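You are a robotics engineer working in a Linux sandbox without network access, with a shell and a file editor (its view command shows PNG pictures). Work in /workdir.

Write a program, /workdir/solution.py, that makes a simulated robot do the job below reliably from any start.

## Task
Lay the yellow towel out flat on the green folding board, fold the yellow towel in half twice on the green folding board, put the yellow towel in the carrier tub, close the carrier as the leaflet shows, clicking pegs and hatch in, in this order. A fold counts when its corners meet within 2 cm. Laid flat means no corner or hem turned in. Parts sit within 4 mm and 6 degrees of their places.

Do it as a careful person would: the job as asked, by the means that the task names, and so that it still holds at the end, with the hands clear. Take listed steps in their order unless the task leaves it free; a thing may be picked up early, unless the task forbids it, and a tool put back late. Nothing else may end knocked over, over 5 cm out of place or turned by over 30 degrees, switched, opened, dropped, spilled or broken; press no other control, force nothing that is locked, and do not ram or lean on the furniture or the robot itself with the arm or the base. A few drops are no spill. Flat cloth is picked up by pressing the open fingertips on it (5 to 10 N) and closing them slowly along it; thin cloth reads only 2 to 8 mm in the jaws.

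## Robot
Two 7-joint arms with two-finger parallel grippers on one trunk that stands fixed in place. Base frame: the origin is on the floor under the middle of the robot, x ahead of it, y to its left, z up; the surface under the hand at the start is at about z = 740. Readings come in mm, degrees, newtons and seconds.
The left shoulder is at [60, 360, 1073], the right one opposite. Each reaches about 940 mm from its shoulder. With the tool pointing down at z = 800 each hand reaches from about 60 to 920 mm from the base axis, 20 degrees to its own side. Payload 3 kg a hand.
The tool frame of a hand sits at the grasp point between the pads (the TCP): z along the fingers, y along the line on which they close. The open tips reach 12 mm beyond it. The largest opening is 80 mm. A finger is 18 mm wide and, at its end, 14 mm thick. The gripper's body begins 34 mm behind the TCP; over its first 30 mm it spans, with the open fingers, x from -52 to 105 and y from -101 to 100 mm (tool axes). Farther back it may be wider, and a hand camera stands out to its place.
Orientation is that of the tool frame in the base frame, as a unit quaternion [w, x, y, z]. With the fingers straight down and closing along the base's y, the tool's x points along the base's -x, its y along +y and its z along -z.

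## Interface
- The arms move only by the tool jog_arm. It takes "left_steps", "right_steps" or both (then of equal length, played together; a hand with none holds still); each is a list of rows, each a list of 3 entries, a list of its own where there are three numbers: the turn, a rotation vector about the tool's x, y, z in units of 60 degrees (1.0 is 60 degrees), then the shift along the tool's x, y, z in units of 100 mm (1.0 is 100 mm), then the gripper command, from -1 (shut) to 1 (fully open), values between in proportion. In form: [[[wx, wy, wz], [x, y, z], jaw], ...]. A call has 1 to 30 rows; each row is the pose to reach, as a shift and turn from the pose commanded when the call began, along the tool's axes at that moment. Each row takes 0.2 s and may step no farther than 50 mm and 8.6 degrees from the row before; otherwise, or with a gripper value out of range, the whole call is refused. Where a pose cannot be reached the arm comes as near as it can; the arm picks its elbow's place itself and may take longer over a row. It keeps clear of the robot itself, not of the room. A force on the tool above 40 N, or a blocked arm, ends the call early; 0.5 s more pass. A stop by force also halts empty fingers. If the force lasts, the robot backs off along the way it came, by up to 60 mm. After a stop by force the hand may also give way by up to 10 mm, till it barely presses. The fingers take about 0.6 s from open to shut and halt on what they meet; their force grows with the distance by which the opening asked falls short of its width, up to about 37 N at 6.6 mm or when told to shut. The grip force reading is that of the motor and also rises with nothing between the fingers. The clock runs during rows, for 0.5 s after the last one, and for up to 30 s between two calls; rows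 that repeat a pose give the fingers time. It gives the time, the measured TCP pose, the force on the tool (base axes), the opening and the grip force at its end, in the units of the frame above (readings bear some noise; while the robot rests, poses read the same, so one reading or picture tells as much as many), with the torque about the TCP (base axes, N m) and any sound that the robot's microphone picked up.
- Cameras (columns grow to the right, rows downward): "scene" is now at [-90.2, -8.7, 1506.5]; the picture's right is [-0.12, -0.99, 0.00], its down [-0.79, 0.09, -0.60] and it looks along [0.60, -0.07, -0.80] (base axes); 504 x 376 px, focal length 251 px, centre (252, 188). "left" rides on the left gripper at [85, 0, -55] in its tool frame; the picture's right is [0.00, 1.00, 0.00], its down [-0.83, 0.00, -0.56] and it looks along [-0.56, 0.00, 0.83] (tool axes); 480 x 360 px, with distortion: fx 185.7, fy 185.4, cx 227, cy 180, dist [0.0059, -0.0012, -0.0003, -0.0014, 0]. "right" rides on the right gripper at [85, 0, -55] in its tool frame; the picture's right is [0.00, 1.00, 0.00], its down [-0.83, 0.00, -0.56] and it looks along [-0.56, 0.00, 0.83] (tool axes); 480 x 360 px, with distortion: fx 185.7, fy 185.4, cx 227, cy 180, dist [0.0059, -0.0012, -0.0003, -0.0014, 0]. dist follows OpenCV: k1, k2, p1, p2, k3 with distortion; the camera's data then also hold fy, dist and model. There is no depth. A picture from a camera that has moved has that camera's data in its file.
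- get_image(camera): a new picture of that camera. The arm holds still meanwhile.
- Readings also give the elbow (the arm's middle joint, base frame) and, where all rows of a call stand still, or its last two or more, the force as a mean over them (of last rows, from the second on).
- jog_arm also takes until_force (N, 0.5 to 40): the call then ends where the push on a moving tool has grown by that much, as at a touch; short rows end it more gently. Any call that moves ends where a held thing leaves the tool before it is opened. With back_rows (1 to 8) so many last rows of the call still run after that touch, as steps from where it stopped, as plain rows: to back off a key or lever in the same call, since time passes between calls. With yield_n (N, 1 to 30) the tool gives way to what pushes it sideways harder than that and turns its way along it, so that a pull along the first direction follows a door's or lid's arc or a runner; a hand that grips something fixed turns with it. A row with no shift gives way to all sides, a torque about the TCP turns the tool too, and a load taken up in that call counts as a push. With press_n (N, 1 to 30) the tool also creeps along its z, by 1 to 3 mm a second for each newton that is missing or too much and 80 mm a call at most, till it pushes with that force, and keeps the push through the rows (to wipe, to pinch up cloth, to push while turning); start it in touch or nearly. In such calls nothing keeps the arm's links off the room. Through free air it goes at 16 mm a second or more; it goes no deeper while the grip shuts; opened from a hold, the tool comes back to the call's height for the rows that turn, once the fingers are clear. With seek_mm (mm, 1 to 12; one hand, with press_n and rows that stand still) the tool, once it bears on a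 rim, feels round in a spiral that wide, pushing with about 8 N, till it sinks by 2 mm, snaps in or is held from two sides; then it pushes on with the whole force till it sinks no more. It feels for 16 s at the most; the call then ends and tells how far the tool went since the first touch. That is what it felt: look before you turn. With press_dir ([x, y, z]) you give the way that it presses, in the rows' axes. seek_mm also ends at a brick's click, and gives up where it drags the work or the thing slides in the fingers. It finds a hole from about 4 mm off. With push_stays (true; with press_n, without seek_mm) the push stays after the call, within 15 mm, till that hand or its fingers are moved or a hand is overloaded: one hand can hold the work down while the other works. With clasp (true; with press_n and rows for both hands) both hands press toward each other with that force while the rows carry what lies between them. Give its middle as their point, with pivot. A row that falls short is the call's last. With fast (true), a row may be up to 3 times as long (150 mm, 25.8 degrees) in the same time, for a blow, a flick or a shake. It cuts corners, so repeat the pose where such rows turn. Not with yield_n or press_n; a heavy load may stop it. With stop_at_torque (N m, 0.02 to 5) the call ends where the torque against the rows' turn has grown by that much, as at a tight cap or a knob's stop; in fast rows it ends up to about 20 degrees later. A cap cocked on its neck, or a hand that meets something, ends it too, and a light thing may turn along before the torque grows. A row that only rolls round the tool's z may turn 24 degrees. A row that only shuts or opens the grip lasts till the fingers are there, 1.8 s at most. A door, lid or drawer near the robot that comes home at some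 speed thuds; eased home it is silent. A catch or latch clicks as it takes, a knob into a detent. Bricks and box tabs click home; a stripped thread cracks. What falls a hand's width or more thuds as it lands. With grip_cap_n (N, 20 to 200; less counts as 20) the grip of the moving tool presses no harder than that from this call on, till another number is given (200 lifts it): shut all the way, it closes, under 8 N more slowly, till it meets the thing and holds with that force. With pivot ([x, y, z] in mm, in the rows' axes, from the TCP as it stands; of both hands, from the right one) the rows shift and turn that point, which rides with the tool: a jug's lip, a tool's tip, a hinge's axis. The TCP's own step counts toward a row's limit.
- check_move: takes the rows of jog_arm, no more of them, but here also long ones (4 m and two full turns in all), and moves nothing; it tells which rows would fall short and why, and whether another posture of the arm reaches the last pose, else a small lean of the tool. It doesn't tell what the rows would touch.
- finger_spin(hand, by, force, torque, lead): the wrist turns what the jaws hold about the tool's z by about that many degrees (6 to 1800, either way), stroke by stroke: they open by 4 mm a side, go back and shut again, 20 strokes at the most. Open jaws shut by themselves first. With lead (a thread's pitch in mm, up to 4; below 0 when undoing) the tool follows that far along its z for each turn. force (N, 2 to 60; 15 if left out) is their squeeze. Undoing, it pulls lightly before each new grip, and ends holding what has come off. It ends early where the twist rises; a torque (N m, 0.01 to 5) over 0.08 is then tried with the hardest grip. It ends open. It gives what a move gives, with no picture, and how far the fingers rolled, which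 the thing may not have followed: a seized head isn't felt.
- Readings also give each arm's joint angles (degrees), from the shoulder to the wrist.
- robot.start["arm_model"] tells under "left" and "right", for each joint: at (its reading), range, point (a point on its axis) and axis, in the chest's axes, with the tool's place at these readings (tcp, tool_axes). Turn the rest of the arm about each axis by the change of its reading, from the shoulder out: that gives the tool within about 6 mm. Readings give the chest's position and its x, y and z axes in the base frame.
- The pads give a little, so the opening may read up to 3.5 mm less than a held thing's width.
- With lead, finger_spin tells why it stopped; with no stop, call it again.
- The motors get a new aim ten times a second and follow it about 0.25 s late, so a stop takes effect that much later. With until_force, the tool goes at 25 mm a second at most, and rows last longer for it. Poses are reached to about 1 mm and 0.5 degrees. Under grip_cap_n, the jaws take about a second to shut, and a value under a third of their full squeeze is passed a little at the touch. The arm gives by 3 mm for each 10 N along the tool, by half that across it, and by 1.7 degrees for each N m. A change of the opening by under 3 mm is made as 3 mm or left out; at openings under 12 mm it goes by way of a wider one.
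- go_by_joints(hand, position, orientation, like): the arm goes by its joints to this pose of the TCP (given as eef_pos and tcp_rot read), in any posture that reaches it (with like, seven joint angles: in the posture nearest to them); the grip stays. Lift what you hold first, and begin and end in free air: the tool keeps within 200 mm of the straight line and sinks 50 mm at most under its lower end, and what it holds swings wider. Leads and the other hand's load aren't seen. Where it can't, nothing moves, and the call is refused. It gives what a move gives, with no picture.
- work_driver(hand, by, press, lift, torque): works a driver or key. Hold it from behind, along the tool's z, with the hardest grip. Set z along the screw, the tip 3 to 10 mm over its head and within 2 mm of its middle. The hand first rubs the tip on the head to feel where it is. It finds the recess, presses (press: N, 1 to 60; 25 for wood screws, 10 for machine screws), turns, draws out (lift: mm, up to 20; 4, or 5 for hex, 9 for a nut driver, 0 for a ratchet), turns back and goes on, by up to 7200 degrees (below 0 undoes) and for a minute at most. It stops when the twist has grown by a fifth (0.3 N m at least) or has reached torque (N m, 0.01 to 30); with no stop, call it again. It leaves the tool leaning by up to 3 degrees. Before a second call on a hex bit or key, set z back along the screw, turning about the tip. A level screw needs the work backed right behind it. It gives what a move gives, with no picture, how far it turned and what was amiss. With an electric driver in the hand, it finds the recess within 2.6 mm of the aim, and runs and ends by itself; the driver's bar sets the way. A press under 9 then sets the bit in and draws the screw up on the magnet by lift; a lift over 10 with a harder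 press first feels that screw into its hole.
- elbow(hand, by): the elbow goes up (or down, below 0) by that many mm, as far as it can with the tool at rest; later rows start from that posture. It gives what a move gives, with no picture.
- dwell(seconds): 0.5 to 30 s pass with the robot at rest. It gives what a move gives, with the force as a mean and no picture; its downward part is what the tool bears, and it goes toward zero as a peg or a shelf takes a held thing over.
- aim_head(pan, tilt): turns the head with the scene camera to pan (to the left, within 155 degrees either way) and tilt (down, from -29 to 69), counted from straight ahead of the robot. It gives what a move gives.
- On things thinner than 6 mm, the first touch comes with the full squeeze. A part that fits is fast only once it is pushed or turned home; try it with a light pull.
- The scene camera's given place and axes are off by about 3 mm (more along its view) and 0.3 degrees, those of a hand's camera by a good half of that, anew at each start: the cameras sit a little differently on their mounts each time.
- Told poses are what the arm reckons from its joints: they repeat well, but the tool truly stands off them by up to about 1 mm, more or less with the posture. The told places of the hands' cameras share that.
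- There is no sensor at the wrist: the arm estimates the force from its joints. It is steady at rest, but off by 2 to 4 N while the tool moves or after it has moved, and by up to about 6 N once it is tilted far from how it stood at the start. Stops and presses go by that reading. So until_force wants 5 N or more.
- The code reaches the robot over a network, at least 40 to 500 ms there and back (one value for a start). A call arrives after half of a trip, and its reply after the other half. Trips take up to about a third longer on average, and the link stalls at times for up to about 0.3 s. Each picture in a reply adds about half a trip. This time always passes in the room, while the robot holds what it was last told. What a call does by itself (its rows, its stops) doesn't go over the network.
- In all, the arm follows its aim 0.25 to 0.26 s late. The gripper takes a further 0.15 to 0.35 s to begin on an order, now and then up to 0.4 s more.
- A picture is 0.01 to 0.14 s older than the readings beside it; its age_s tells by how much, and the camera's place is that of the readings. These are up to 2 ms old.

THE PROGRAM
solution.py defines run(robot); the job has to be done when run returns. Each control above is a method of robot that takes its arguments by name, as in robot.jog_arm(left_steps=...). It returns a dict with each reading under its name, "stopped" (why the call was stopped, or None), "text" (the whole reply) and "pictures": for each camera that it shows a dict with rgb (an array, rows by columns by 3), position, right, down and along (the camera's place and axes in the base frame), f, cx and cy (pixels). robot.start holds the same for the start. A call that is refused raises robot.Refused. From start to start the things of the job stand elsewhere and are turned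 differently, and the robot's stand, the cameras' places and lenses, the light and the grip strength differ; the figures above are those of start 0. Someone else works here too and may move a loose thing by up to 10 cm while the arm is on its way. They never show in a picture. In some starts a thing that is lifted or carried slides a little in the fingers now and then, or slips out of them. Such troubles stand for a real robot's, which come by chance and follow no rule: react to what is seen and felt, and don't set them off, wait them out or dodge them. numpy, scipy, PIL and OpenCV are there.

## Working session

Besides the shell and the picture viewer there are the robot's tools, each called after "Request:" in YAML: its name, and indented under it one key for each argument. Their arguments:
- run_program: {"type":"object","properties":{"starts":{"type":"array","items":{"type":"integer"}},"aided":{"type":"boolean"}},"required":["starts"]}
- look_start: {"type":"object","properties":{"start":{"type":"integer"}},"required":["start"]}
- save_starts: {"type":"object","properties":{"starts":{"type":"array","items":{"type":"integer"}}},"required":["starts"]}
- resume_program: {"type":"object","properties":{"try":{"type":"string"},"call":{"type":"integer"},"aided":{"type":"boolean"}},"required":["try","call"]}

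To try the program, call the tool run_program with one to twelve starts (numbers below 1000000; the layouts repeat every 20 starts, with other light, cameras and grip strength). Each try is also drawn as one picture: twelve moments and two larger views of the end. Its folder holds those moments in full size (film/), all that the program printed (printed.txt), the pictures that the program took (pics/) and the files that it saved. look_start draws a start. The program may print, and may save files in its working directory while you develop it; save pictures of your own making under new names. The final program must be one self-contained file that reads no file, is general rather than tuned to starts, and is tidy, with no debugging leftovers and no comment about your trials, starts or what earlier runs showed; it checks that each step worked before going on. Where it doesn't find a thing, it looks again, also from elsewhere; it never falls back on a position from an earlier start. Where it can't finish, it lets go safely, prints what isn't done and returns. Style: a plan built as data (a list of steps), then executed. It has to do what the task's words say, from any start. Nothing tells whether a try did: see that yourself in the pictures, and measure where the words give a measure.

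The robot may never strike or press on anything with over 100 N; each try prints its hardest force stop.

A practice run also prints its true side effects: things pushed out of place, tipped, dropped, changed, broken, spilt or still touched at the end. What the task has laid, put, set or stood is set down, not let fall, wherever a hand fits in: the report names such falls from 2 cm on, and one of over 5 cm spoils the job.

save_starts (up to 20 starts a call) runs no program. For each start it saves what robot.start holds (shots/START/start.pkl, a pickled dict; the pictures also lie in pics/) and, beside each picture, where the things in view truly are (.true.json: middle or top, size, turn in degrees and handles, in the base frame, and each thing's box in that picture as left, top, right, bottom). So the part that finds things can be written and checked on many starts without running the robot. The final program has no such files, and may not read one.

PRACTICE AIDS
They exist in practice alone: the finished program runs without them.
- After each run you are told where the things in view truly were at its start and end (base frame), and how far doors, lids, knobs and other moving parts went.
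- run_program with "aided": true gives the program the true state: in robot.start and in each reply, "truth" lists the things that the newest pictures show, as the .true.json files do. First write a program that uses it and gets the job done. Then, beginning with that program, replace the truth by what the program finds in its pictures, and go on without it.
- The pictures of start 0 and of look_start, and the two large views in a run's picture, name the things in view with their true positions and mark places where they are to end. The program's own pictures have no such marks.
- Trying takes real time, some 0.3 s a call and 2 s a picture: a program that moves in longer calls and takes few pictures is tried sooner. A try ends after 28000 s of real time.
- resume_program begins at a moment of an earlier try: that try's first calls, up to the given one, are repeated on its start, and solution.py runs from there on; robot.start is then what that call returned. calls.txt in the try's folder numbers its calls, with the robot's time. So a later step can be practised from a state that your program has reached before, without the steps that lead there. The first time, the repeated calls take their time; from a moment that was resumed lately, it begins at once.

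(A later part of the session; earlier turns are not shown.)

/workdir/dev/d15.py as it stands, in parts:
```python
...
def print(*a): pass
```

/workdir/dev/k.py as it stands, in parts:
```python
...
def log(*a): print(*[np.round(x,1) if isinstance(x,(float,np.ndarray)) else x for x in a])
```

```bash
cd /workdir; cp -r dev dev_bak11; cd dev; sed -n 150,455p p6_towel.py
```

```text
    def __init__(self, hands, eyes):
        self.hands, self.eyes, self.things = hands, eyes, hands.things
        self.place = self.shape = self.ends = self.aim = None
        self.bite = BITE

    def look(self, layers, base='board'):
        """The outline from straight above, with nothing of it behind the fingers."""
        z = (BOARD_TOP if base == 'board' else TABLE + 4) + LAYER * layers
        for attempt in range(3):
            place, self.place = self.things[base][:3, 3] if self.place is None else self.place, None
            height = {1: 290, 2: 220, 4: 200}[layers] + 40 * attempt
            views = []
            for lean in (16, 23, 30):
                rotation = tool(0, lean - CAMERA_LEAN)
                eye = at_height(place, z + height) - 1.3 * height * np.tan(np.radians(lean - 14)) * X
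                views.append(frame(eye - rotation @ CAMERA_AT, rotation))
            hand, number, angles = self.hands.choose(HANDS, [[view] for view in views], OPEN, np.arange(3) / 3)
            self.hands.travel(hand, views[number], angles, OPEN)
            picture = self.eyes.take(hand)
            self.eyes.find(picture, base)
            shape = self.shape = Outline(picture, base, self.things[base], z)
            self.place = shape.centre
            log('SHAPE', shape.corners[:, :2].round().astype(int), 'len', shape.lengths().round().astype(int), 'blunt', shape.blunt, 'hid', shape.hidden * 100, 'area', len(shape.points) / 1000)
            self.eyes.robot.towel()
            if shape.hidden < 0.02:
                return shape
        raise Trouble('the towel cannot be seen whole')

    def postures(self, hands, points, closing, opening, **options):
        """Choose the hand and how it faces for work along some points, with the jaws closing that way (or any)."""
        yaws = range(-135, 181, 45) if closing is None else heading(closing) + np.array([-90, 90])
        choices = lattice(yaws, (0, -12, 12, -24, 24))
        turns = [tool(yaw, lean) for yaw, lean in choices]
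        courses = [[frame(point, rotation) for point in [points[0] + 45 * Z, *points]] for rotation in turns]
        hand, number, angles = self.hands.choose(hands, courses, opening, np.abs(choices[:, 1]) / 8)
        self.hands.travel(hand, courses[number][0], angles, opening, **options)
        return hand, turns[number]

    def press(self, poses, force):
        """Put the open fingertips on the cloth."""
        if self.hands.through({hand: [shifted(pose, 4 * Z)] for hand, pose in poses.items()}, step=14):
            raise Trouble('something is in the way above the towel')
        self.hands.follow({hand: [(self.hands.pose(hand), self.hands.grip[hand])] * 6 for hand in poses}, press_n=force)

    def gather(self, paths, force):
        """Shut the jaws along the cloth; a stop on the way only means that the cloth gave."""
        for _ in range(5):
            if not self.hands.follow(paths, press_n=force):
                return
            widest = max(self.hands.opening(hand) for hand in paths)
            for hand, path in paths.items():
                path = [row for row in path if row[1] < widest - 1] or path[-3:]
                paths[hand] = [(shifted(pose, (self.hands.pose(hand) - path[0][0])[2, 3] * Z), opening)
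                               for pose, opening in path]

    def pinch(self, poses, force):
        self.press(poses, force)
        openings = [*np.arange(self.hands.grip[next(iter(poses))] - 3.5, 0, -3.5), 0, 0, 0, 0]
        self.gather({hand: [(self.hands.pose(hand), opening) for opening in openings] for hand in poses}, force)

    def check_hold(self, hands, least):
        if any(self.hands.opening(hand) < least for hand in hands):
            raise Trouble('the towel is not in the jaws')

    def sweep(self, ways):
        """Carry cloth through points, one row for each."""
        stopped = self.hands.follow({hand: [(frame(point, rotation), 0) for point in points]
                                     for hand, (points, rotation) in ways.items()})
        if stopped:
            raise Trouble(f'with the towel, the hand was {stopped}')

    def let_go(self, hands, openings, away=0.0):
        self.hands.jaws(hands, *openings)
        self.hands.through({hand: [shifted(self.hands.pose(hand), away + rise * Z) for rise in (30, 70)]
                            for hand in hands}, step=15)

    def drag(self, ways, opening, layers):
        """Slide the top layer under the fingertips; each way is a start, a shift and how the jaws lie."""
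        poses, shifts = {}, {}
        for hands, (start, shift, closing) in ways.items():
            start = at_height(start, BOARD_TOP + layers * LAYER + TIP)
            hand, rotation = self.postures(hands, [start, start + shift], closing, opening, alone=len(ways) == 1)
            poses[hand], shifts[hand] = frame(start, rotation), shift
        self.press(poses, 6)
        self.hands.through({hand: [shifted(self.hands.pose(hand), shifts[hand])] for hand in poses}, step=5, press_n=6)
        self.hands.through({hand: [shifted(self.hands.pose(hand), 45 * Z)] for hand in poses}, step=15)

    def onto_board(self, points):
        """The least shift that brings these points onto the board."""
        board, room = self.things['board'], np.array(SHAPES['board'][0][1][:2])
        local = carry(np.linalg.inv(board), points)[:, :2]
        return board[:3, :2] @ (np.clip(-room - local.min(0), 0, None) - np.clip(local.max(0) - room, 0, None))

    def tug(self, point, way, out, layers, lift):
        """Pinch the top one of so many layers and carry it a short way."""
        opening, force = {1: (44, 7), 2: (34, 6)}[layers]
        start = at_height(point, BOARD_TOP + layers * LAYER + TIP)
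        hand, rotation = self.postures(HANDS, [start, start + way + 10 * Z], out, opening)
        self.pinch({hand: frame(start, rotation)}, force)
        start = self.hands.pose(hand)[:3, 3]
        if self.hands.opening(hand) > 1.2:
            shifts = 0.45 * lift * Z, way / 2 + lift * Z, way + 10 * Z
            self.hands.through({hand: [frame(start + shift, rotation) for shift in shifts]}, step=15)
        self.let_go([hand], [40] * 4, 10 * out)

    def turn_out(self, point, proper):
        """Lay a corner that is turned in back in its place."""
        out = unit(proper - point)
        log('FLAP', point, proper)
        self.tug(point + 12.5 * out, proper - point - 33 * out, out, 2, 55)

    def draw_in(self, shape):
        """Bring the corner that hangs off the board back, by pulling at its neighbour; gives that neighbour."""
        shifts = [self.onto_board([corner]) for corner in shape.corners]
        hanging = np.linalg.norm(shifts, axis=1).argmax()
        shift = shifts[hanging] + 12 * unit(shifts[hanging])
        corner = max((hanging - 1) % 4, (hanging + 1) % 4, key=lambda corner: shape.corners[corner] @ shift)
        log('DRAW', hanging, corner, shift)
        self.tug(shape.corners[corner] - 55 * shape.diagonals[corner], shift, unit(shift), 1, 18)
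        return corner

    def iron(self, shape, corner):
        """Stroke a corner outward just above the cloth, and press out the kink that the pinch has left."""
        out = shape.diagonals[corner]
        start, end = (at_height(shape.corners[corner] - inset * out, BOARD_TOP + LAYER + TIP + 2) for inset in (50, 15))
        hand, rotation = self.postures(HANDS, [start, end], np.cross(Z, out), 0)
        self.hands.through({hand: [frame(start, rotation)]}, step=10, until_force=6)
        self.hands.through({hand: [frame(end, rotation)]}, step=6)
        self.hands.jaws([hand], *[0] * 8, press_n=6)
        self.hands.through({hand: [shifted(self.hands.pose(hand), 45 * Z)]}, step=15, opening=12)

    def smooth(self, shape, short):
        """Draw out the rucks across a side that falls short of its length, but not off the board."""
        side = short.argmax()
        corners = {(side - 1) % 4: side, (side + 1) % 4: (side + 1) % 4}
        if short[side - 2] > 18:
            end = max(corners, key=lambda end: (shape.ridge - shape.centre) @ shape.normals[end])
            out, along = shape.normals[end], shape.normals[end - 1]
            shift = min(shape.misplacement(end), key=np.linalg.norm)
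            shift += along * (along @ self.onto_board(shape.corners[[end, end - 3]] + shift))
            log('PULL', end, shift)
            return self.drag({HANDS: (shape.along(end, 0.5) - 14 * out, shift + 5 * out, np.cross(Z, out))}, OPEN, 1)

        def merit(end):
            corner, out = shape.corners[corners[end]], shape.normals[end]
            lag = np.percentile(shape.rim @ out, 96) - corner @ out
            return lag + 3 * min(self.onto_board([corner + short[side] * out]) @ out + 12, 0)
        end = max(corners, key=merit)
        log('CORNER', corners[end], end, short[side])
        start = shape.corners[corners[end]] - 36 * shape.diagonals[corners[end]]
        return self.drag({HANDS: (start, short[side] * shape.normals[end], None)}, 8, 1)

    def lay_flat(self):
        pinched = set()
        for attempt in range(13):
            shape, slack = self.look(1), 2 * max(attempt - 5, 0)
            if shape.folds():
                return
            if len(shape.points) < 0.55 * LONG * WIDE:
                raise Trouble('the towel lies in a heap')
            flap, short = shape.flap(), np.array([LONG, WIDE, LONG, WIDE]) - shape.lengths()
            if flap:
                self.turn_out(*flap)
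                pinched.add(shape.blunt.argmax())
            elif short.max() < 25 and np.linalg.norm(self.onto_board(shape.corners)) > 24 + 2 * slack:
                pinched.add(self.draw_in(shape))
            elif pinched:
                self.iron(shape, pinched.pop())
            elif short.max() > 9 + slack:
                self.smooth(shape, short)
            else:
                return
        raise Trouble('the towel does not come to lie flat')

    def end_poses(self, edge, inward, rotation, layers, wide, most):
        """The closing of a grasp over an edge: the inner finger pins the stack, the outer one shoves from the board."""
        thick, side = layers * LAYER + 0.2, np.sign(rotation[:, 1] @ inward)
        inner = at_height(edge + (wide - 9) * inward, BOARD_TOP + thick)
        rows = []
        for opening in [*np.arange(wide, 0, -3.5), 0, 0, 0]:
            gap = max(opening, 16 + 2 * layers)
            rolled = turn(np.cross(inward, Z), min(most, np.degrees(np.arcsin(thick / (gap + 14))))) @ rotation
            rows.append((frame(inner - rolled @ [0, side * gap / 2, TIP], rolled), opening))
        return rows

    def take_edge(self, hands, edge, inward, layers, wide, most, sequels):
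        """Grasp all layers at an edge; sequels gives, for a way of facing, the courses that the hand may take next."""
        choices = []
        for lean, side in lattice((0, -8, 8), (-90, 90)):
            rotation = tool(heading(inward) + side, lean)
            rows = self.end_poses(edge, inward, rotation, layers, wide, most)
            grasp = [shifted(rows[at][0], lift * Z) for at, lift in ((0, 50), (0, 4), (-1, 4))]
            choices += [([*grasp, *sequel], abs(lean) / 5, rows, rotation) for sequel in sequels(rotation)]
        courses, prices, _, _ = zip(*choices)
        hand, number, angles = self.hands.choose(hands, courses, 40, np.array(prices))
        course, _, rows, rotation = choices[number]
        self.hands.travel(hand, course[0], angles, wide)
        self.press({hand: rows[0][0]}, 7)
        sunk = (self.hands.pose(hand) - rows[0][0])[2, 3] * Z
        self.gather({hand: [(shifted(pose, sunk), opening) for pose, opening in rows[1:]]}, 7)
        self.check_hold([hand], 1.5 * layers)
        return hand, rotation, course[3:]

    def fold_once(self):
        """Lift the towel by its long middle line with both hands, and lay the two hanging halves down together."""
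        shape = self.shape
        if shape.folds():
            return
        board, ahead, left = self.things['board'], shape.ahead, shape.left
        points = {LEFT: shape.along(3, 0.5) - 28 * left, RIGHT: shape.along(1, 0.5) + 28 * left}
        points = {hand: at_height(point, BOARD_TOP + LAYER + TIP) for hand, point in points.items()}
        move = at_height(carry(board, [np.clip(550 - board[0, 3], 40, 100), 24, 0]) - shape.centre, 0)
        turns = {hand: self.postures([hand], [point, point + move + 6 * Z], ahead, 44, alone=False)[1]
                 for hand, point in points.items()}
        self.pinch({hand: frame(point, turns[hand]) for hand, point in points.items()}, 7)
        self.check_hold(HANDS, 3)
        ways = {}
        for hand, point in points.items():
            start = self.hands.pose(hand)[:3, 3]
            top = at_height(point + move - 138 * ahead + 1.5 * SIDE[hand] * left, BOARD_TOP + TIP + 142)
            touched = top + 35 * ahead - 29 * Z
            ways[hand] = ([*np.linspace(start, start + 142 * Z, 8)[1:], *np.linspace(start + 142 * Z, top, 7)[1:],
                           *np.linspace(top, touched, 5)[1:], *lay(touched, 110 * ahead, 103, 14)], turns[hand])
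        self.sweep(ways)
        self.let_go(HANDS, (12, 24, 36, 36, 36))
        self.place = shape.centre + move - WIDE / 4 * ahead

    def even_up(self):
        """Slide the corners of the upper layer onto those of the lower one.

        The upper layer will be the inner one of the next fold and come out too long; half of that is shared out now.
        """
        for attempt in range(7):
            shape = self.look(2)
            if not shape.folds():
                raise Trouble('the towel has not been folded')
            if shape.folds() == 2:
                return
            ends = self.ends = [shape.end(end, WHITE_HEM, BOARD_TOP + z) for end, z in enumerate((18, 9.5))]
            log('LAYERS', *[x for end in ends for x in (end.corner[:2], end.ahead, end.inside)])
            aheads = [-end.ahead if abs(end.ahead) > 9 + attempt else 0 if attempt or end.ahead > 0 else overhang
                      for end, overhang in zip(ends, OVERHANGS)]
            across = 0 if abs(ends[1].ahead) > 14 else UPPER_LEFT - ends[1].inside
            if abs(across) < 3 + attempt and not any(aheads):
                return
            self.drag({(hand,): (end.corner + 30 * shape.ahead - 26 * SIDE[hand] * shape.left,
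                                 1.08 * (across * shape.left + ahead * shape.ahead), shape.ahead)
                       for hand, end, ahead in zip(HANDS, ends, aheads)}, 16, 2)
        raise Trouble('the corners of the first fold do not meet')

    def right_edge(self):
        """Where the once-folded towel is taken for the second fold."""
        corner = self.ends[1].corner - self.ends[1].inside * self.shape.left
        return corner + GRASP * unit(at_height(self.shape.corners[2] - corner, 0))

    def in_the_way(self):
        """The things that the hand would meet when it takes the right end."""
        if self.shape.folds() == 2:
            return []
        rows = self.end_poses(self.right_edge(), self.shape.left, tool(heading(self.shape.ahead)), 2, 60, 13)
        balls = posed(hand_balls(40), [pose for pose, _ in rows])
        return [name for name, pose in self.things.items() if name != 'board'
                and clearance(balls, [box(pose, *corners) for corners in SHAPES[kind_of(name)]]).min() < 8]

    def fold_twice(self):
        """Take both layers at the right end, and lay that end on the left one."""
        if self.shape.folds() == 2:
            return
        hands, (left, right), edge = self.hands, self.ends, self.right_edge()
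        inward = unit(at_height(left.corner - right.corner, 0))
        ahead = np.cross(inward, Z)
        self.aim = left.corner - left.ahead / 2 * ahead - 2 * inward
        goal = at_height(self.aim + (GRASP - 2) * ahead - 55 * inward, BOARD_TOP + 36)
        log('AIM', left.corner[:2], left.ahead, self.aim[:2])
        hand, rotation, _ = self.take_edge([RIGHT], edge, inward, 2, 60, 13, lambda rotation: [[frame(goal, rotation)]])
        start = hands.pose(hand)[:3, 3] + 18 * Z + 14 * inward
        hands.move(hand, frame(start, rotation), step=5)
        self.check_hold([hand], 5)
        self.sweep({hand: (arc(start, goal, 108, 24), rotation)})
        self.let_go([hand], (20, 35, 45, 45, 45))
        self.place = self.aim + WIDE / 4 * ahead - LONG / 4 * inward

    def match_corners(self):
        """See that both corners of the upper half lie on those under them, and slide them there if they do not."""
        for attempt in range(6):
            shape = self.look(4)
            if shape.folds() != 2:
                raise Trouble('the towel has not been folded twice')
            upper, lower = shape.crease_ends()
            top = shape.end(0, YELLOW_HEM, BOARD_TOP + 22)
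            short, miss = at_height(lower - upper, 0), at_height(self.aim - top.corner, 0)
            moved_whole = np.linalg.norm(miss) > 35 and np.linalg.norm(short) < 15
            log('TOP', *top, 'miss', miss, 'crease', upper, short)
            spare = np.clip(-miss @ shape.left, 0, 6)
            miss += spare * shape.left
            if np.linalg.norm(short) > 18 + 1.5 * attempt and spare < 3 and attempt < 3:
                shift = short - np.clip(short @ shape.ahead, -3, 6) * shape.ahead - 9 * shape.left
                self.drag({HANDS: (upper - 23 * shape.ahead - 34 * shape.left, shift, shape.left)}, 8, 5)
            elif np.linalg.norm(miss) > 7 + attempt and not moved_whole:
                start = top.corner + 40 * shape.ahead - 36 * shape.left
                self.drag({HANDS: (start, miss + 2 * unit(miss), shape.ahead)}, 16, 4)
            else:
                return
        raise Trouble('the corners of the second fold do not meet')

    def stow(self):
```

```bash
cd /workdir/dev; cat t103.py; echo ------; cat t105.py; echo -----; cat d13.py; echo ----; cat d14.py; echo ---; cat devtail.py; echo; sed -n 530,560p p6_towel.py; cat build.sh
```

```text
import glob,re,numpy as np
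A=[];B=[];N=[]
for run in sorted(glob.glob('/workdir/runs/06[89]_*')):
    L=open(run+'/log.txt').read()
    if '== put the towel in' not in L: continue
    S=L.split('== put the towel in')[-1].split('== set the cover')[0]
    T=re.findall(r'TRUE4 BL \[.*?\] TL \[(.*?)\] TR \[(.*?)\] BR \[(.*?)\] GAP ([\d.]+)',S)
    f=lambda t: np.array([[int(x) for x in c.split(',')][:2] for c in t[:3]]).ravel().tolist()+[float(t[3])]
    a,b=f(T[0]),f(T[-1]); A.append(a); B.append(b); N.append(run[-12:])
    top=re.findall(r'TOP .*',L)[-1]; lay=re.findall(r'LAYERS \[.*?\] (\S+) (\S+) \[.*?\] (\S+) (\S+)',L)[-1]
    if a[-1]>14.5 or b[-1]>16.5: print(run[-12:],a,b,'|',*lay,'|',re.sub(r'TOP \[.*?\]|crease \[.*?\]','',top))
A=np.array(A);B=np.array(B)
print(len(A)); print('before',A.mean(0).round(1),A.std(0).round(1)); print('after',B.mean(0).round(1),B.std(0).round(1))
Bq=np.stack([B[:,1],B[:,0],B[:,3],B[:,2],B[:,5],B[:,4]],1)*[-1,1,-1,1,-1,1]
print('change (board axes)',(Bq-A[:,:6]).mean(0).round(1),(Bq-A[:,:6]).std(0).round(1))
print('after (board axes)',Bq.mean(0).round(1),Bq.std(0).round(1))
def gap(v):
    P=np.concatenate([np.zeros((len(v),1,2)),v.reshape(-1,3,2)],1); return np.linalg.norm(P[:,:,None]-P[:,None],axis=3).max((1,2))
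for name,d in (('none',[0]*6),('top -2y',[0,0,0,-2,0,-2]),('top -3y',[0,0,0,-3,0,-3]),('top+2x',[0,0,2,0,2,0]),('top+3x',[0,0,3,0,3,0]),('top+4x',[0,0,4,0,4,0]),('top+3x-2y',[0,0,3,-2,3,-2]),('UL-2',[0,-2,0,-2,0,-4]),('UL-2,top0',[0,-2,0,0,0,-2]),('TLx+2',[2,0,0,0,0,0]),('TLx-2',[-2,0,0,0,0,0])):
    ga,gb=gap(A[:,:6]+d),gap(Bq+d); print(name,ga.mean().round(1),np.sort(ga)[-3:].round(),gb.mean().round(1),np.sort(gb)[-6:].round())
------
import glob,re,numpy as np
A=[];B=[];R=[]
for run in sorted(glob.glob('/workdir/runs/06[356789]_*')):
    L=open(run+'/log.txt').read()
    if '== put the towel in' not in L: continue
    S=L.split('== put the towel in')[-1].split('== set the cover')[0]
    T=re.findall(r'TRUE4 BL \[.*?\] TL \[(.*?)\] TR \[(.*?)\] BR \[(.*?)\] GAP ([\d.]+)',S)
    f=lambda t: np.array([[int(x) for x in c.split(',')][:2] for c in t[:3]]).ravel().tolist()
    A.append(f(T[0])); B.append(f(T[-1])); R.append(run[-12:])
A=np.array(A,float);B=np.array(B,float)
Bq=np.stack([B[:,1],B[:,0],B[:,3],B[:,2],B[:,5],B[:,4]],1)*[-1,1,-1,1,-1,1]
old=np.array([r<'069' for r in R]); A[old,2::2]+=2; Bq[old,2::2]+=2
print(len(A),A.mean(0).round(1),Bq.mean(0).round(1),Bq.std(0).round(1))
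def P(v): return np.concatenate([np.zeros((len(v),1,2)),v.reshape(-1,3,2)],1)
def gap(v): p=P(v); return np.linalg.norm(p[:,:,None]-p[:,None],axis=3).max((1,2))
def pairs(v): p=P(v); return np.linalg.norm(p-np.roll(p,1,1),axis=2).max(1)
for du in (0,-1,-2,-3):
  for da in (0,-2,-3,-4):
    for dx in (0,2):
      d=np.array([0,du,dx,da,dx,da+du]); ga,gb,pb=gap(A+d),gap(Bq+d),pairs(Bq+d)
      soft=lambda g:(1/(1+np.exp(-(g-20)/1.2))).mean()*100
      print(du,da,dx,'board %.1f %.1f%%'%(ga.mean(),soft(ga)),'tub %.1f %.1f%%'%(gb.mean(),soft(gb)),'pairs %.1f %.1f%%'%(pb.mean(),soft(pb)))
for r,a,b,g in zip(R,A,Bq,gap(Bq)):
    if g>19: print(r,a.astype(int),(b-a).astype(int),round(g))
-----
def run(robot):
    robot = Spy(robot); job = Job(robot)
    left = job.execute(PLAN[:9])
    log('END', robot.n, robot.last['time'], [s.words for s in left])
    print(len(left), 'steps left')
----
def run(robot):
    robot = Spy(robot); r = robot.dwell(seconds=0.5); robot.start = dict(r, arm_model=MODEL)
    job = Job(robot)
    for h in HANDS: job.hands.grip[h] = min(80, max(0, round(job.hands.opening(h))))
    left = job.execute(PLAN)
    log('END', robot.n, robot.last['time'], [s.words for s in left])
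    print(len(left), 'steps left')
---


# ================================================================ development only
import pickle, time, traceback, builtins
def log(*a):
    with open('log.txt', 'a') as f:
        f.write(' '.join(np.array2string(x, precision=1, suppress_small=True, max_line_width=300, separator=',').replace(' ', '').replace('\n', '') if isinstance(x, np.ndarray) else f'{x:.1f}' if isinstance(x, float) else str(x) for x in a) + '\n')
class Spy:
    def __init__(s, robot):
        s.r, s.start, s.Refused, s.n, s.last, s.truth = robot, robot.start, robot.Refused, 0, robot.start, robot.start.get('truth')
    def __getattr__(s, name):
        def call(**kw):
            s.n += 1
            try:
                r = getattr(s.r, name)(**kw)
            except s.Refused as e:
                log(f'#{s.n}', name, 'REFUSED', str(e)[:200], np.round(kw.get('like', 0)).astype(int)); raise
            if name == 'get_image':
                if 'truth' in r: s.truth = r['truth']
                p = dict(r['pictures'][kw['camera']]); p['rgb'] = cv2.imencode('.png', p['rgb'])[1]
                pickle.dump(dict(cam=kw['camera'], pic=p, truth=r.get('truth'), reading={k: v for k, v in s.last.items() if k not in ('pictures', 'truth', 'text')}), open(f'shot{s.n:03d}.pkl', 'wb'))
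                log(f'#{s.n} picture', kw['camera'])
            elif 'time' in r:
                s.last = r
                hs = [kw['hand']] if 'hand' in kw else [h for h in HANDS if h + '_steps' in kw]
                extra = {k: v for k, v in kw.items() if k not in ('left_steps', 'right_steps', 'hand', 'position', 'orientation', 'like')}
                for h in hs:
                    log(f'#{s.n} t{r["time"]:.0f}', name[:3], h[0], np.array(r[h + '_eef_pos']), 'F', np.array(r[h + '_contact_force']).round().astype(int), 'op', r[h + '_opening'], 'g', round(r[h + '_gripper_force']), 'J', np.round(r[h + '_joint angles']).astype(int), ('like %s' % np.round(kw['like']).astype(int).tolist()) if 'like' in kw and np.abs(np.array(kw['like']) - r[h + '_joint angles']).max() > 8 else '', extra or '')
                for l in r['text'].split('\n'):
                    if not l.startswith(('left_', 'right_', 'chest', 'head', 'time', 'left joints', 'right joints', 'truth', 'stops so far')): log('    |', l[:260])
            return r
        return call
    def true(s, name):
        t = [x for x in s.truth or [] if x['name'] == name]
        t = [x for x in t if 'centre' in x] or [dict(x, centre=x['top']) for x in t]
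        return t or [x for x in s.start.get('truth') or [] if x['name'] == name and 'centre' in x]
    def towel(s):
        t = [x for x in s.truth or [] if x['name'] == 'yellow towel' and 'own_corners' in x]
        if t:
            C = np.array(t[0]['own_corners']); d = lambda i, j: round(float(np.linalg.norm((C[i] - C[j])[:2])), 1)
            g = max(d(i, j) for i in range(4) for j in range(4)); I = lambda v: v.round().astype(int)
            if g < 80: log('   TRUE4 BL', I(C[1]), 'TL', I(C[2] - C[1]), 'TR', I(C[3] - C[1]), 'BR', I(C[0] - C[1]), 'GAP', g)
            elif d(1, 2) < 80: log('   TRUE2 B', I(C[[1, 0], :2]), 'T-B', I((C[[2, 3]] - C[[1, 0]])[:, :2]))
            else: log('   TRUE1', I(C[[2, 3, 0, 1], :2]), 'z', C[2, 2], t[0]['top_z'], t[0]['lies_open'] * 100)
MODEL = {'left': {'at': [4.62, 5.75, 3.71, 122.81, -0.43, 51.37, 8.68], 'range': [[-164.0, 164.0], [-99.0, 99.0], [-164.0, 164.0], [6.0, 174.0], [-164.0, 164.0], [-33.0, 179.0], [-209.0, 119.0]], 'point': [[60.0, 360.0, 0.0], [60.0, 360.0, 0.0], [91.6, 357.4, 314.4], [172.8, 345.5, 306.2], [520.6, 293.5, 131.4], [520.6, 293.5, 131.4], [607.8, 280.3, 24.5]], 'axis': [[0.0, 0.0, -1.0], [0.0806, 0.9967, 0.0], [-0.0999, 0.0081, -0.995], [0.1447, 0.9895, -0.0065], [-0.7732, 0.1172, 0.6232], [0.1494, 0.9888, -0.0006], [-0.0013, 0.0008, 1.0]], 'slides': [False, False, False, False, False, False, False], 'tcp': [607.9, 280.2, -75.5], 'tool_axes': [[-1.0, -0.0015, -0.0013], [-0.0015, 1.0, -0.0008], [0.0013, -0.0008, -1.0]]}, 'right': {'at': [15.6, 4.52, 5.15, 116.25, -0.47, 59.26, 20.98], 'range': [[-164.0, 164.0], [-99.0, 99.0], [-164.0, 164.0], [6.0, 174.0], [-164.0, 164.0], [-33.0, 179.0], [-209.0, 119.0]], 'point': [[60.0, -360.0, 0.0], [60.0, -360.0, 0.0], [84.0, -353.3, 315.0], [160.9, -324.1, 308.6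], [508.6, -191.5, 183.1], [508.6, -191.5, 183.1], [590.8, -160.0, 76.1]], 'axis': [[0.0, 0.0, 1.0], [-0.2689, 0.9632, 0.0], [0.0758, 0.0212, 0.9969], [-0.3541, 0.9352, 0.0071], [0.8025, 0.3077, -0.5113], [-0.358, 0.9337, 0.0], [-0.0001, -0.0001, -1.0]], 'slides': [False, False, False, False, False, False, False], 'tcp': [590.8, -160.0, -23.9], 'tool_axes': [[-1.0, 0.0, 0.0001], [0.0, 1.0, -0.0001], [-0.0001, -0.0001, -1.0]]}}
def resumed(robot):
    """Hands etc. for a resumed try; things from the truth."""
    robot = Spy(robot)
    r = robot.dwell(seconds=0.5); robot.start = dict(r, arm_model=MODEL)
    H = Hands(robot); E = Eyes(robot, H)
    for h in HANDS: H.grip[h] = min(80, max(0, round(H.opening(h))))
    return robot, H, E, Towel(H, E), Parts(H, E)
NAMES = {'cover': 'carrier cover', 'tub': 'carrier tub', 'peg': 'cover peg', 'hatch': 'feeding hatch', 'bottle': 'drinking bottle'}
def report(robot, H, *names):
    for n in names:
        log('   TRUE', n, *[np.round(t['centre']).astype(int) for t in robot.true(NAMES[kind_of(n)])])

            self.hands.through({hand: [frame(start, rotation), frame(end, rotation)]}, step=8, until_force=8)
            self.hands.through({hand: [shifted(self.hands.pose(hand), 45 * Z)]}, step=15)
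        raise Trouble('the towel does not lie in the tub')

    def release(self):
        """Lower what cloth a hand still holds, and open it."""
        hands = self.hands
        shut = [hand for hand in hands.free() if hands.grip[hand] < 10]
        holding = [hand for hand in shut if hands.opening(hand) > 1.2]
        if holding:
            hands.through({hand: [shifted(hands.pose(hand), min(BOARD_TOP + 36 - hands.pose(hand)[2, 3], 0) * Z)]
                           for hand in holding}, step=6, until_force=8)
        if shut:
            self.let_go(shut, (15, 30, 40, 40))
cd /workdir/dev; cat p0_head.py p1_geometry.py p2_camera.py p3_arm.py p4_robot.py p5_find.py $(ls p[6-9]*.py 2>/dev/null) > k.py
[ -n "$1" ] && cat k.py devtail.py $1 > ../solution.py
printf '\ndef log(*a): print(*[np.round(x,1) if isinstance(x,(float,np.ndarray)) else x for x in a])\n' >> k.py
```

```bash
cd /workdir; sed -n 1,30p dev/p6_towel.py; sed -n '/== put the towel in/,/== set the cover/p' runs/069_start271/log.txt | cut -c1-200 | head -70
```

```text
# ---------------------------------------------------------------- the towel

LONG, WIDE, LAYER = 356.0, 258.0, 3.7
STRIPE, STRIPE_PITCH = 16.0, 60.0
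WHITE_HEM, YELLOW_HEM = -5.0, 7.0
OVERHANGS, UPPER_LEFT = (15.0, 7.0), 13.0
BITE, WIDE_BITE, ALL_LAYERS = 64.0, 76.0, 10.5
GRASP = 54.0

End = collections.namedtuple('End', 'corner ahead inside')


def tip(points, direction):
    """The corner of a patch that juts out farthest in a direction."""
    depths = points @ direction
    return points[depths > depths.max() - 4].mean(0) + 2.5 * direction


class Outline:
    """The towel from above. Sides: near, right, far, left; corner i begins side i, counter-clockwise."""

    def __init__(self, picture, name, base, z):
        """name and base are the name and the frame of the dark thing on which the towel lies."""
        steps = np.arange(-320.0, 320.0)
        local = lattice(steps, steps, [z - base[2, 3]]).reshape(len(steps), len(steps), 3)
        grid = carry(base, local)
        ground = picture.colour('green' if name == 'board' else 'blue')
        layers = ground, picture.colour('yellow'), picture.rgb[..., 0], picture.chroma @ [1, -1]
== put the towel in the tub 179
#180 t386 go_ l [537.8,329.4,939.] F [0,-3,-2] op 80.0 g 0 J [8,18,-6,112,3,83,1]  
#181 picture left
#182 t388 go_ l [560.2,112.3,908.5] F [0,-2,0] op 80.0 g 0 J [29,22,-5,111,10,64,18]  
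#183 t389 jog l [559.5,113.3,893.] F [2,-2,0] op 80.0 g 0 J [29,24,-5,112,11,62,17]  
#184 picture left
SHAPE [[454,201],[427,31],[562,26],[583,192]] len [172,135,167,130] blunt [1.3,1.3,1.4,1.5] hid 0.0 area 23.3
   TRUE4 BL [451,198,759] TL [4,9,7] TR [7,8,13] BR [4,2,18] GAP 10.6
#185 t391 jog l [559.4,113.3,892.9] F [1,-2,0] op 64.0 g 0 J [29,24,-5,112,11,62,17]  
#186 t394 go_ l [466.,151.7,911.4] F [1,-2,0] op 64.0 g 0 J [25,-2,2,152,-11,20,-60]  
#187 t395 jog l [465.6,151.,826.8] F [1,-2,0] op 64.0 g 0 J [27,13,-3,151,-25,6,-48]  
#188 t397 jog l [466.9,150.7,780.2] F [1,-2,1] op 64.0 g 0 J [32,22,-9,148,-29,-1,-44]  
#189 t399 jog l [467.3,150.5,776.4] F [1,-1,5] op 63.7 g 0 J [32,23,-9,148,-29,-1,-44]  {'press_n': 7}
#190 t402 jog l [484.4,149.3,777.6] F [0,-4,4] op 20.7 g 4 J [53,29,-29,148,-27,-14,-41]  {'press_n': 7}
    | stopped in row 12 (left hand): the held thing left the tool; the commanded pose is now the measured one
#191 t404 jog l [485.7,148.4,777.3] F [2,-4,8] op 11.4 g 42 J [54,29,-30,148,-26,-15,-41]  {'press_n': 7}
STOW 94.3 [521.9,257.6,868.3] [521.3,347.6,777.] left 11.4
#192 picture left
SNAP shut
   TRUE4 BL [478,183,759] TL [-3,11,6] TR [0,15,24] BR [16,4,56] GAP 20.2
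#193 t409 jog l [538.4,141.4,957.7] F [-1,-1,-1] op 9.8 g 38 J [3,6,22,130,-3,45,-70]  
#194 t413 jog l [521.8,257.1,928.5] F [1,-1,0] op 9.5 g 36 J [-5,0,18,142,0,38,-167]  
#195 picture scene
SHIFT [0.,0.]
#196 t415 jog l [521.2,258.,868.5] F [0,0,0] op 9.5 g 37 J [-5,9,17,143,-5,28,-163]  
#197 t419 jog l [521.1,347.2,777.2] F [0,-3,1] op 9.3 g 36 J [-10,23,9,143,-13,15,-168]  
#198 picture left
SNAP laid
   TRUE4 BL [546,379,756] TL [16,-3,21] TR [25,-18,29] BR [13,-46,55] GAP 47.8
#199 t422 jog l [521.2,347.7,774.1] F [-1,-2,3] op 9.5 g 36 J [-10,23,9,143,-13,15,-168]  {'press_n': 5}
#200 t425 jog l [520.6,369.9,770.1] F [0,-3,3] op 55.0 g 0 J [-13,24,9,142,-14,14,-171]  {'press_n': 5}
#201 t426 jog l [520.7,369.9,769.5] F [0,-2,4] op 54.8 g 0 J [-13,24,9,142,-14,14,-171]  
#202 t427 jog l [520.4,370.,838.4] F [1,-2,0] op 54.7 g 0 J [-17,12,15,145,-8,24,-175]  
#203 picture left
SNAP free
   TRUE4 BL [546,383,747] TL [22,9,7] TR [26,9,12] BR [18,12,30] GAP 27.5
== see that the towel lies in the tub 203
#204 t429 jog l [520.4,369.8,838.3] F [0,-2,0] op 79.8 g 0 J [-17,12,15,145,-8,24,-175]  
#205 t430 jog l [521.,369.9,906.7] F [-1,-1,0] op 79.8 g 0 J [-18,2,17,145,-1,34,-180]  
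#206 t435 go_ l [552.2,325.8,897.1] F [2,-3,0] op 79.8 g 0 J [6,15,-3,124,2,59,2]  
#207 t436 jog l [552.7,327.3,880.1] F [0,-3,-1] op 79.8 g 0 J [6,17,-3,124,2,57,2]  
#208 picture left
SHAPE [[413,370],[427,242],[587,271],[571,402]] len [128,163,132,161] blunt [2.,1.5,1.1,1.1] hid 0.0 area 21.8
   TRUE4 BL [546,383,747] TL [22,9,7] TR [26,9,12] BR [18,12,30] GAP 27.5
INTUB [67.7,66.8]
== set the cover on the tub 208
```

```bash
cd /workdir; python3 dev/sv.py 3 1.0 069_start271:184,192,198,203,208 2>&1 | tail -1; sed -n 1,30p dev/sv.py
```

```text
#!/usr/bin/env python3
"""sv.py cols scale run:shot ... -> v/a.png; hand pictures flipped"""
import sys, glob; sys.path.insert(0,'/workdir/dev')
import cv2, numpy as np, ds, vt
ims=[]
for a in sys.argv[3:]:
    r,ns=a.split(':')
    d=glob.glob(f'/workdir/runs/{r}')[0]; fs=sorted(glob.glob(d+'/shot*.pkl'))
    for n in ns.split(','):
        f=fs[int(n[1:])] if n[0]=='i' else f'{d}/shot{int(n):03d}.pkl'
        s=ds.shot(f); im=s['pic']['rgb']
        if s['cam']!='scene': im=im[::-1,::-1]
        im=cv2.resize(np.ascontiguousarray(im),None,fx=float(sys.argv[2]),fy=float(sys.argv[2]),interpolation=cv2.INTER_CUBIC)
        cv2.putText(im,f[-7:-4],(4,16),0,0.55,(255,0,0),2); ims.append(im)
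vt.save('a',ims,int(sys.argv[1]))
```

View /workdir/v/a.png

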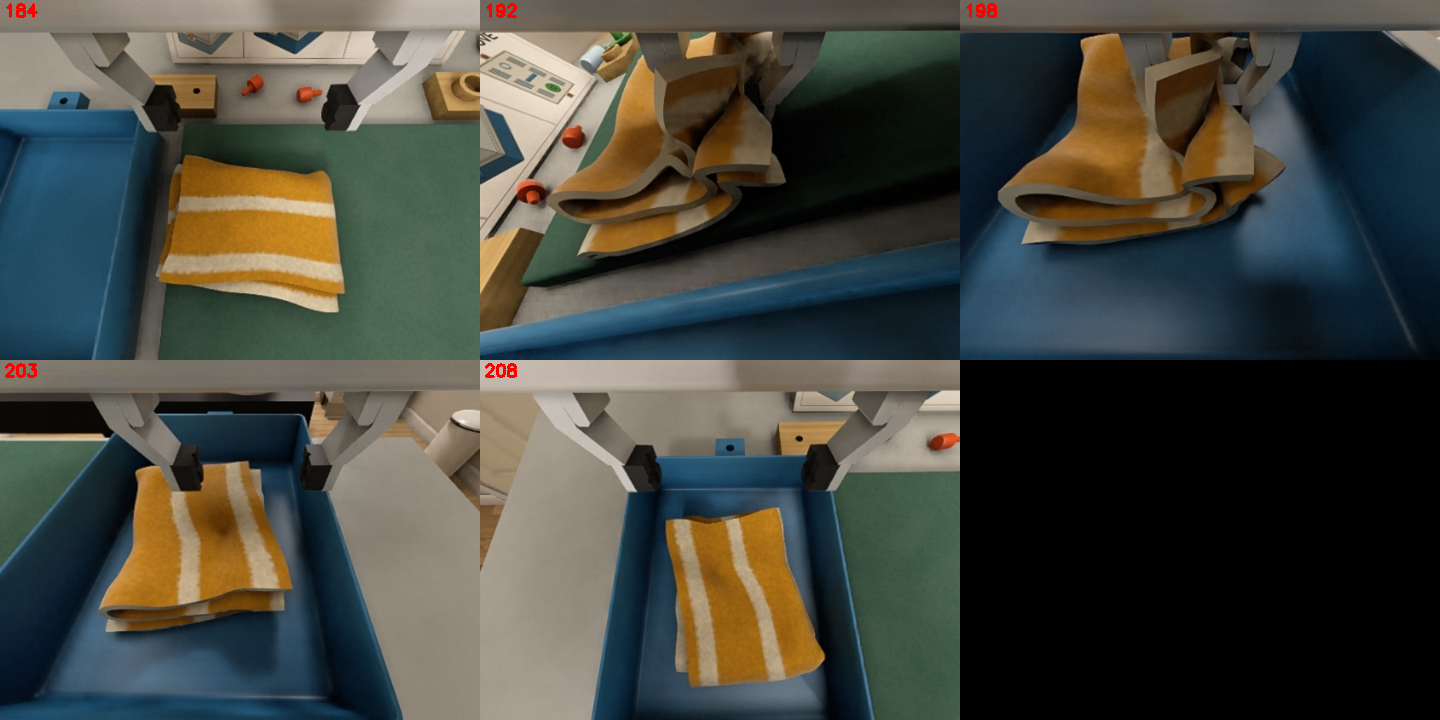

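```bash
cd /workdir/dev; cat > t106.py <<'E'
import glob,re,sys,numpy as np
pat=sys.argv[1]; verbose=len(sys.argv)>2
rows=[];names=[]
for run in sorted(glob.glob('/workdir/runs/'+pat+'_*')):
    try: L=open(run+'/log.txt').read()
    except: continue
    if '== put the towel in' not in L: continue
    S=L.split('== put the towel in')[-1].split('== set the cover')[0]
    if 'SNAP free' not in S: continue
    num=lambda s: np.array([float(x) for x in s.split(',')])
    T=re.findall(r'TRUE4 BL \[(.*?)\] TL \[(.*?)\] TR \[(.*?)\] BR \[(.*?)\] GAP ([\d.]+)',S)
    sh=re.findall(r'SHAPE \[\[(.*?)\],\[(.*?)\],\[(.*?)\],\[(.*?)\]\]',S)[0]; sh=np.array([num(c) for c in sh])
    left=sh[0]-sh[1]+sh[3]-sh[2]; left/=np.linalg.norm(left); ahead=np.array([left[1],-left[0]])
    st=re.findall(r'STOW (\S+) \[(.*?)\] \[(.*?)\] (\w+) (\S+)',S)[0]
    inw=(num(st[1])-num(st[2]))[:2]; inw/=np.linalg.norm(inw); lf=np.array([-inw[1],inw[0]])
    def tcp(tag):
        return num(re.findall(r'jog \w \[(.*?)\]',S.split('SNAP '+tag)[0])[-1])[:2]
    def C(t): 
        b=num(t[0]); return np.array([b,b+num(t[1]),b+num(t[2]),b+num(t[3])])
    def T_after(tag): 
        m=re.findall(r'TRUE4 BL \[(.*?)\] TL \[(.*?)\] TR \[(.*?)\] BR \[(.*?)\] GAP ([\d.]+)',S.split('SNAP '+tag)[1].split('#')[0]); return m[0] if m else None
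    if any(T_after(t) is None for t in ('shut','laid')): continue
    out=[]
    for t,p,(a,l),z in ((T[0],tcp('shut'),(ahead,left),759),(T_after('shut'),tcp('shut'),(ahead,left),759),(T_after('laid'),tcp('laid'),(inw,lf),747),(T[-1],tcp('laid'),(inw,lf),747)):
        c=C(t); out.append(np.stack([(c[:,:2]-p)@a,(c[:,:2]-p)@l,c[:,2]-z],1))
    rows.append(out); names.append((run.split('/')[-1],float(T[0][4]),float(T[-1][4]),float(st[4])))
R=np.array(rows); np.set_printoptions(precision=0,suppress=True,linewidth=220)
print(len(R))
for i,s in enumerate(('before','shut','laid','final')):
    print(s.ljust(7),'in',R[:,i,:,0].mean(0),R[:,i,:,0].std(0).round(1).tolist(),'lat',R[:,i,:,1].mean(0),R[:,i,:,1].std(0).round(1).tolist(),'z',R[:,i,:,2].mean(0))
D=R[:,3]-R[:,0]; rel=D[:,1:,:2]-D[:,:1,:2]
print('rel change in',rel[...,0].mean(0).round(1).tolist(),rel[...,0].std(0).round(1).tolist(),'lat',rel[...,1].mean(0).round(1).tolist(),rel[...,1].std(0).round(1).tolist())
g=np.array([n[1:3] for n in names]); print('gap before %.1f after %.1f'%tuple(g.mean(0)),np.sort(g[:,1])[::-1][:12])
for n,r in zip(names,R):
    if verbose or n[2]>19: print(n,'lat',*r[:,:,1],'in',*r[:,:,0],'z',r[2,:,2],r[3,:,2])
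E
python3 t106.py '06[356789]'; grep -n "'tub'" p0_head.py p1_geometry.py p2*.py p3*.py p4*.py | head -5; grep -n "def lay\b\|def lay(" -A14 p*.py
```

```text
60
before  in [-33. -35. -34. -35.] [3.9, 3.1, 1.6, 2.6] lat [40. 49. 51. 43.] [3.4, 3.2, 2.5, 2.2] z [ 0.  6. 12. 19.]
shut    in [-16. -18. -19.  -8.] [3.8, 2.7, 3.0, 8.2] lat [31. 42. 42. 38.] [3.4, 3.4, 2.7, 2.4] z [ 6. 21. 28. 45.]
laid    in [-21. -14. -14.   3.] [3.6, 5.7, 4.5, 10.9] lat [32. 43. 44. 38.] [4.4, 3.8, 3.2, 3.5] z [19. 35. 42. 57.]
final   in [-43. -43. -47. -47.] [4.4, 4.5, 4.2, 5.3] lat [36. 46. 47. 39.] [4.5, 4.0, 3.8, 5.1] z [ 0.  4.  9. 17.]
rel change in [0.7, -3.3, -2.6] [2.7, 4.0, 4.9] lat [2.1, 0.6, 0.4] [2.3, 3.6, 4.2]
gap before 12.0 after 14.8 [28. 24. 22. 22. 20. 20. 19. 18. 18. 18. 17. 17.]
('063_start133', 21.0, 20.0, 12.1) lat [29. 41. 50. 45.] [21. 36. 42. 32.] [24. 36. 44. 39.] [26. 39. 46. 41.] in [-30. -33. -32. -34.] [ -9. -14. -18.   9.] [-14. -18. -15.  12.] [-55. -57. -54. -51.] z [22. 29. 43. 64.] [ 0.  4.  9. 17.]
('065_start238', 16.2, 20.2, 12.5) lat [37. 42. 51. 38.] [31. 33. 41. 38.] [33. 35. 43. 34.] [33. 38. 44. 24.] in [-27. -33. -34. -33.] [-13. -19. -24. -17.] [-17. -19. -23.  -8.] [-41. -43. -48. -51.] z [14. 28. 35. 59.] [ 0.  5. 10. 17.]
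('066_start247', 16.1, 21.9, 12.2) lat [30. 45. 45. 45.] [26. 42. 38. 35.] [27. 42. 36. 34.] [24. 41. 42. 44.] in [-39. -36. -36. -33.] [ -9. -13. -16.  11.] [-14.  -4. -13.  24.] [-46. -46. -46. -37.] z [18. 45. 44. 61.] [ 0.  4. 10. 17.]
('068_start252', 18.1, 24.2, 12.1) lat [37. 49. 55. 45.] [25. 44. 48. 39.] [28. 44. 47. 38.] [27. 48. 51. 43.] in [-31. -28. -32. -37.] [-12. -14. -17. -17.] [-16. -19. -16. -13.] [-36. -33. -39. -40.] z [20. 23. 32. 37.] [ 0.  1.  3. 16.]
('069_start265', 15.5, 22.2, 11.2) lat [36. 48. 52. 43.] [27. 40. 44. 35.] [17. 40. 44. 35.] [25. 41. 47. 36.] in [-36. -38. -33. -38.] [-12. -17. -18. -17.] [-27. -20. -16. -12.] [-44. -47. -47. -50.] z [ 0. 29. 41. 45.] [ 0.  3.  8. 16.]
('069_start271', 10.6, 27.5, 11.4) lat [44. 54. 53. 47.] [33. 44. 48. 39.] [25. 41. 50. 38.] [25. 47. 51. 43.] in [-41. -39. -36. -38.] [-13. -17. -15.   3.] [-32. -29. -13.  14.] [-36. -44. -44. -48.] z [ 9. 30. 38. 64.] [ 0.  7. 12. 30.]
p0_head.py:36:LARGE = ('board', 'tub', 'cover')
p0_head.py:58:    'tub': [((-128, -98, 0), (128, 98, 62)), ((-159, -16, 38), (159, 16, 53))],
p6_towel.py:141:def lay(start, way, drop, count):
p6_towel.py-142-    """Points along which hanging cloth is drawn out as it is lowered."""
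p6_towel.py-143-    return [start + way * (share + np.sin(share * np.pi / 2)) / 2 - drop * share * Z
p6_towel.py-144-            for share in np.linspace(0, 1, count + 1)[1:]]
p6_towel.py-145-
p6_towel.py-146-
p6_towel.py-147-class Towel:
p6_towel.py-148-    """Smoothing, folding and stowing the towel."""
p6_towel.py-149-
p6_towel.py-150-    def __init__(self, hands, eyes):
p6_towel.py-151-        self.hands, self.eyes, self.things = hands, eyes, hands.things
p6_towel.py-152-        self.place = self.shape = self.ends = self.aim = None
p6_towel.py-153-        self.bite = BITE
p6_towel.py-154-
p6_towel.py-155-    def look(self, layers, base='board'):
```

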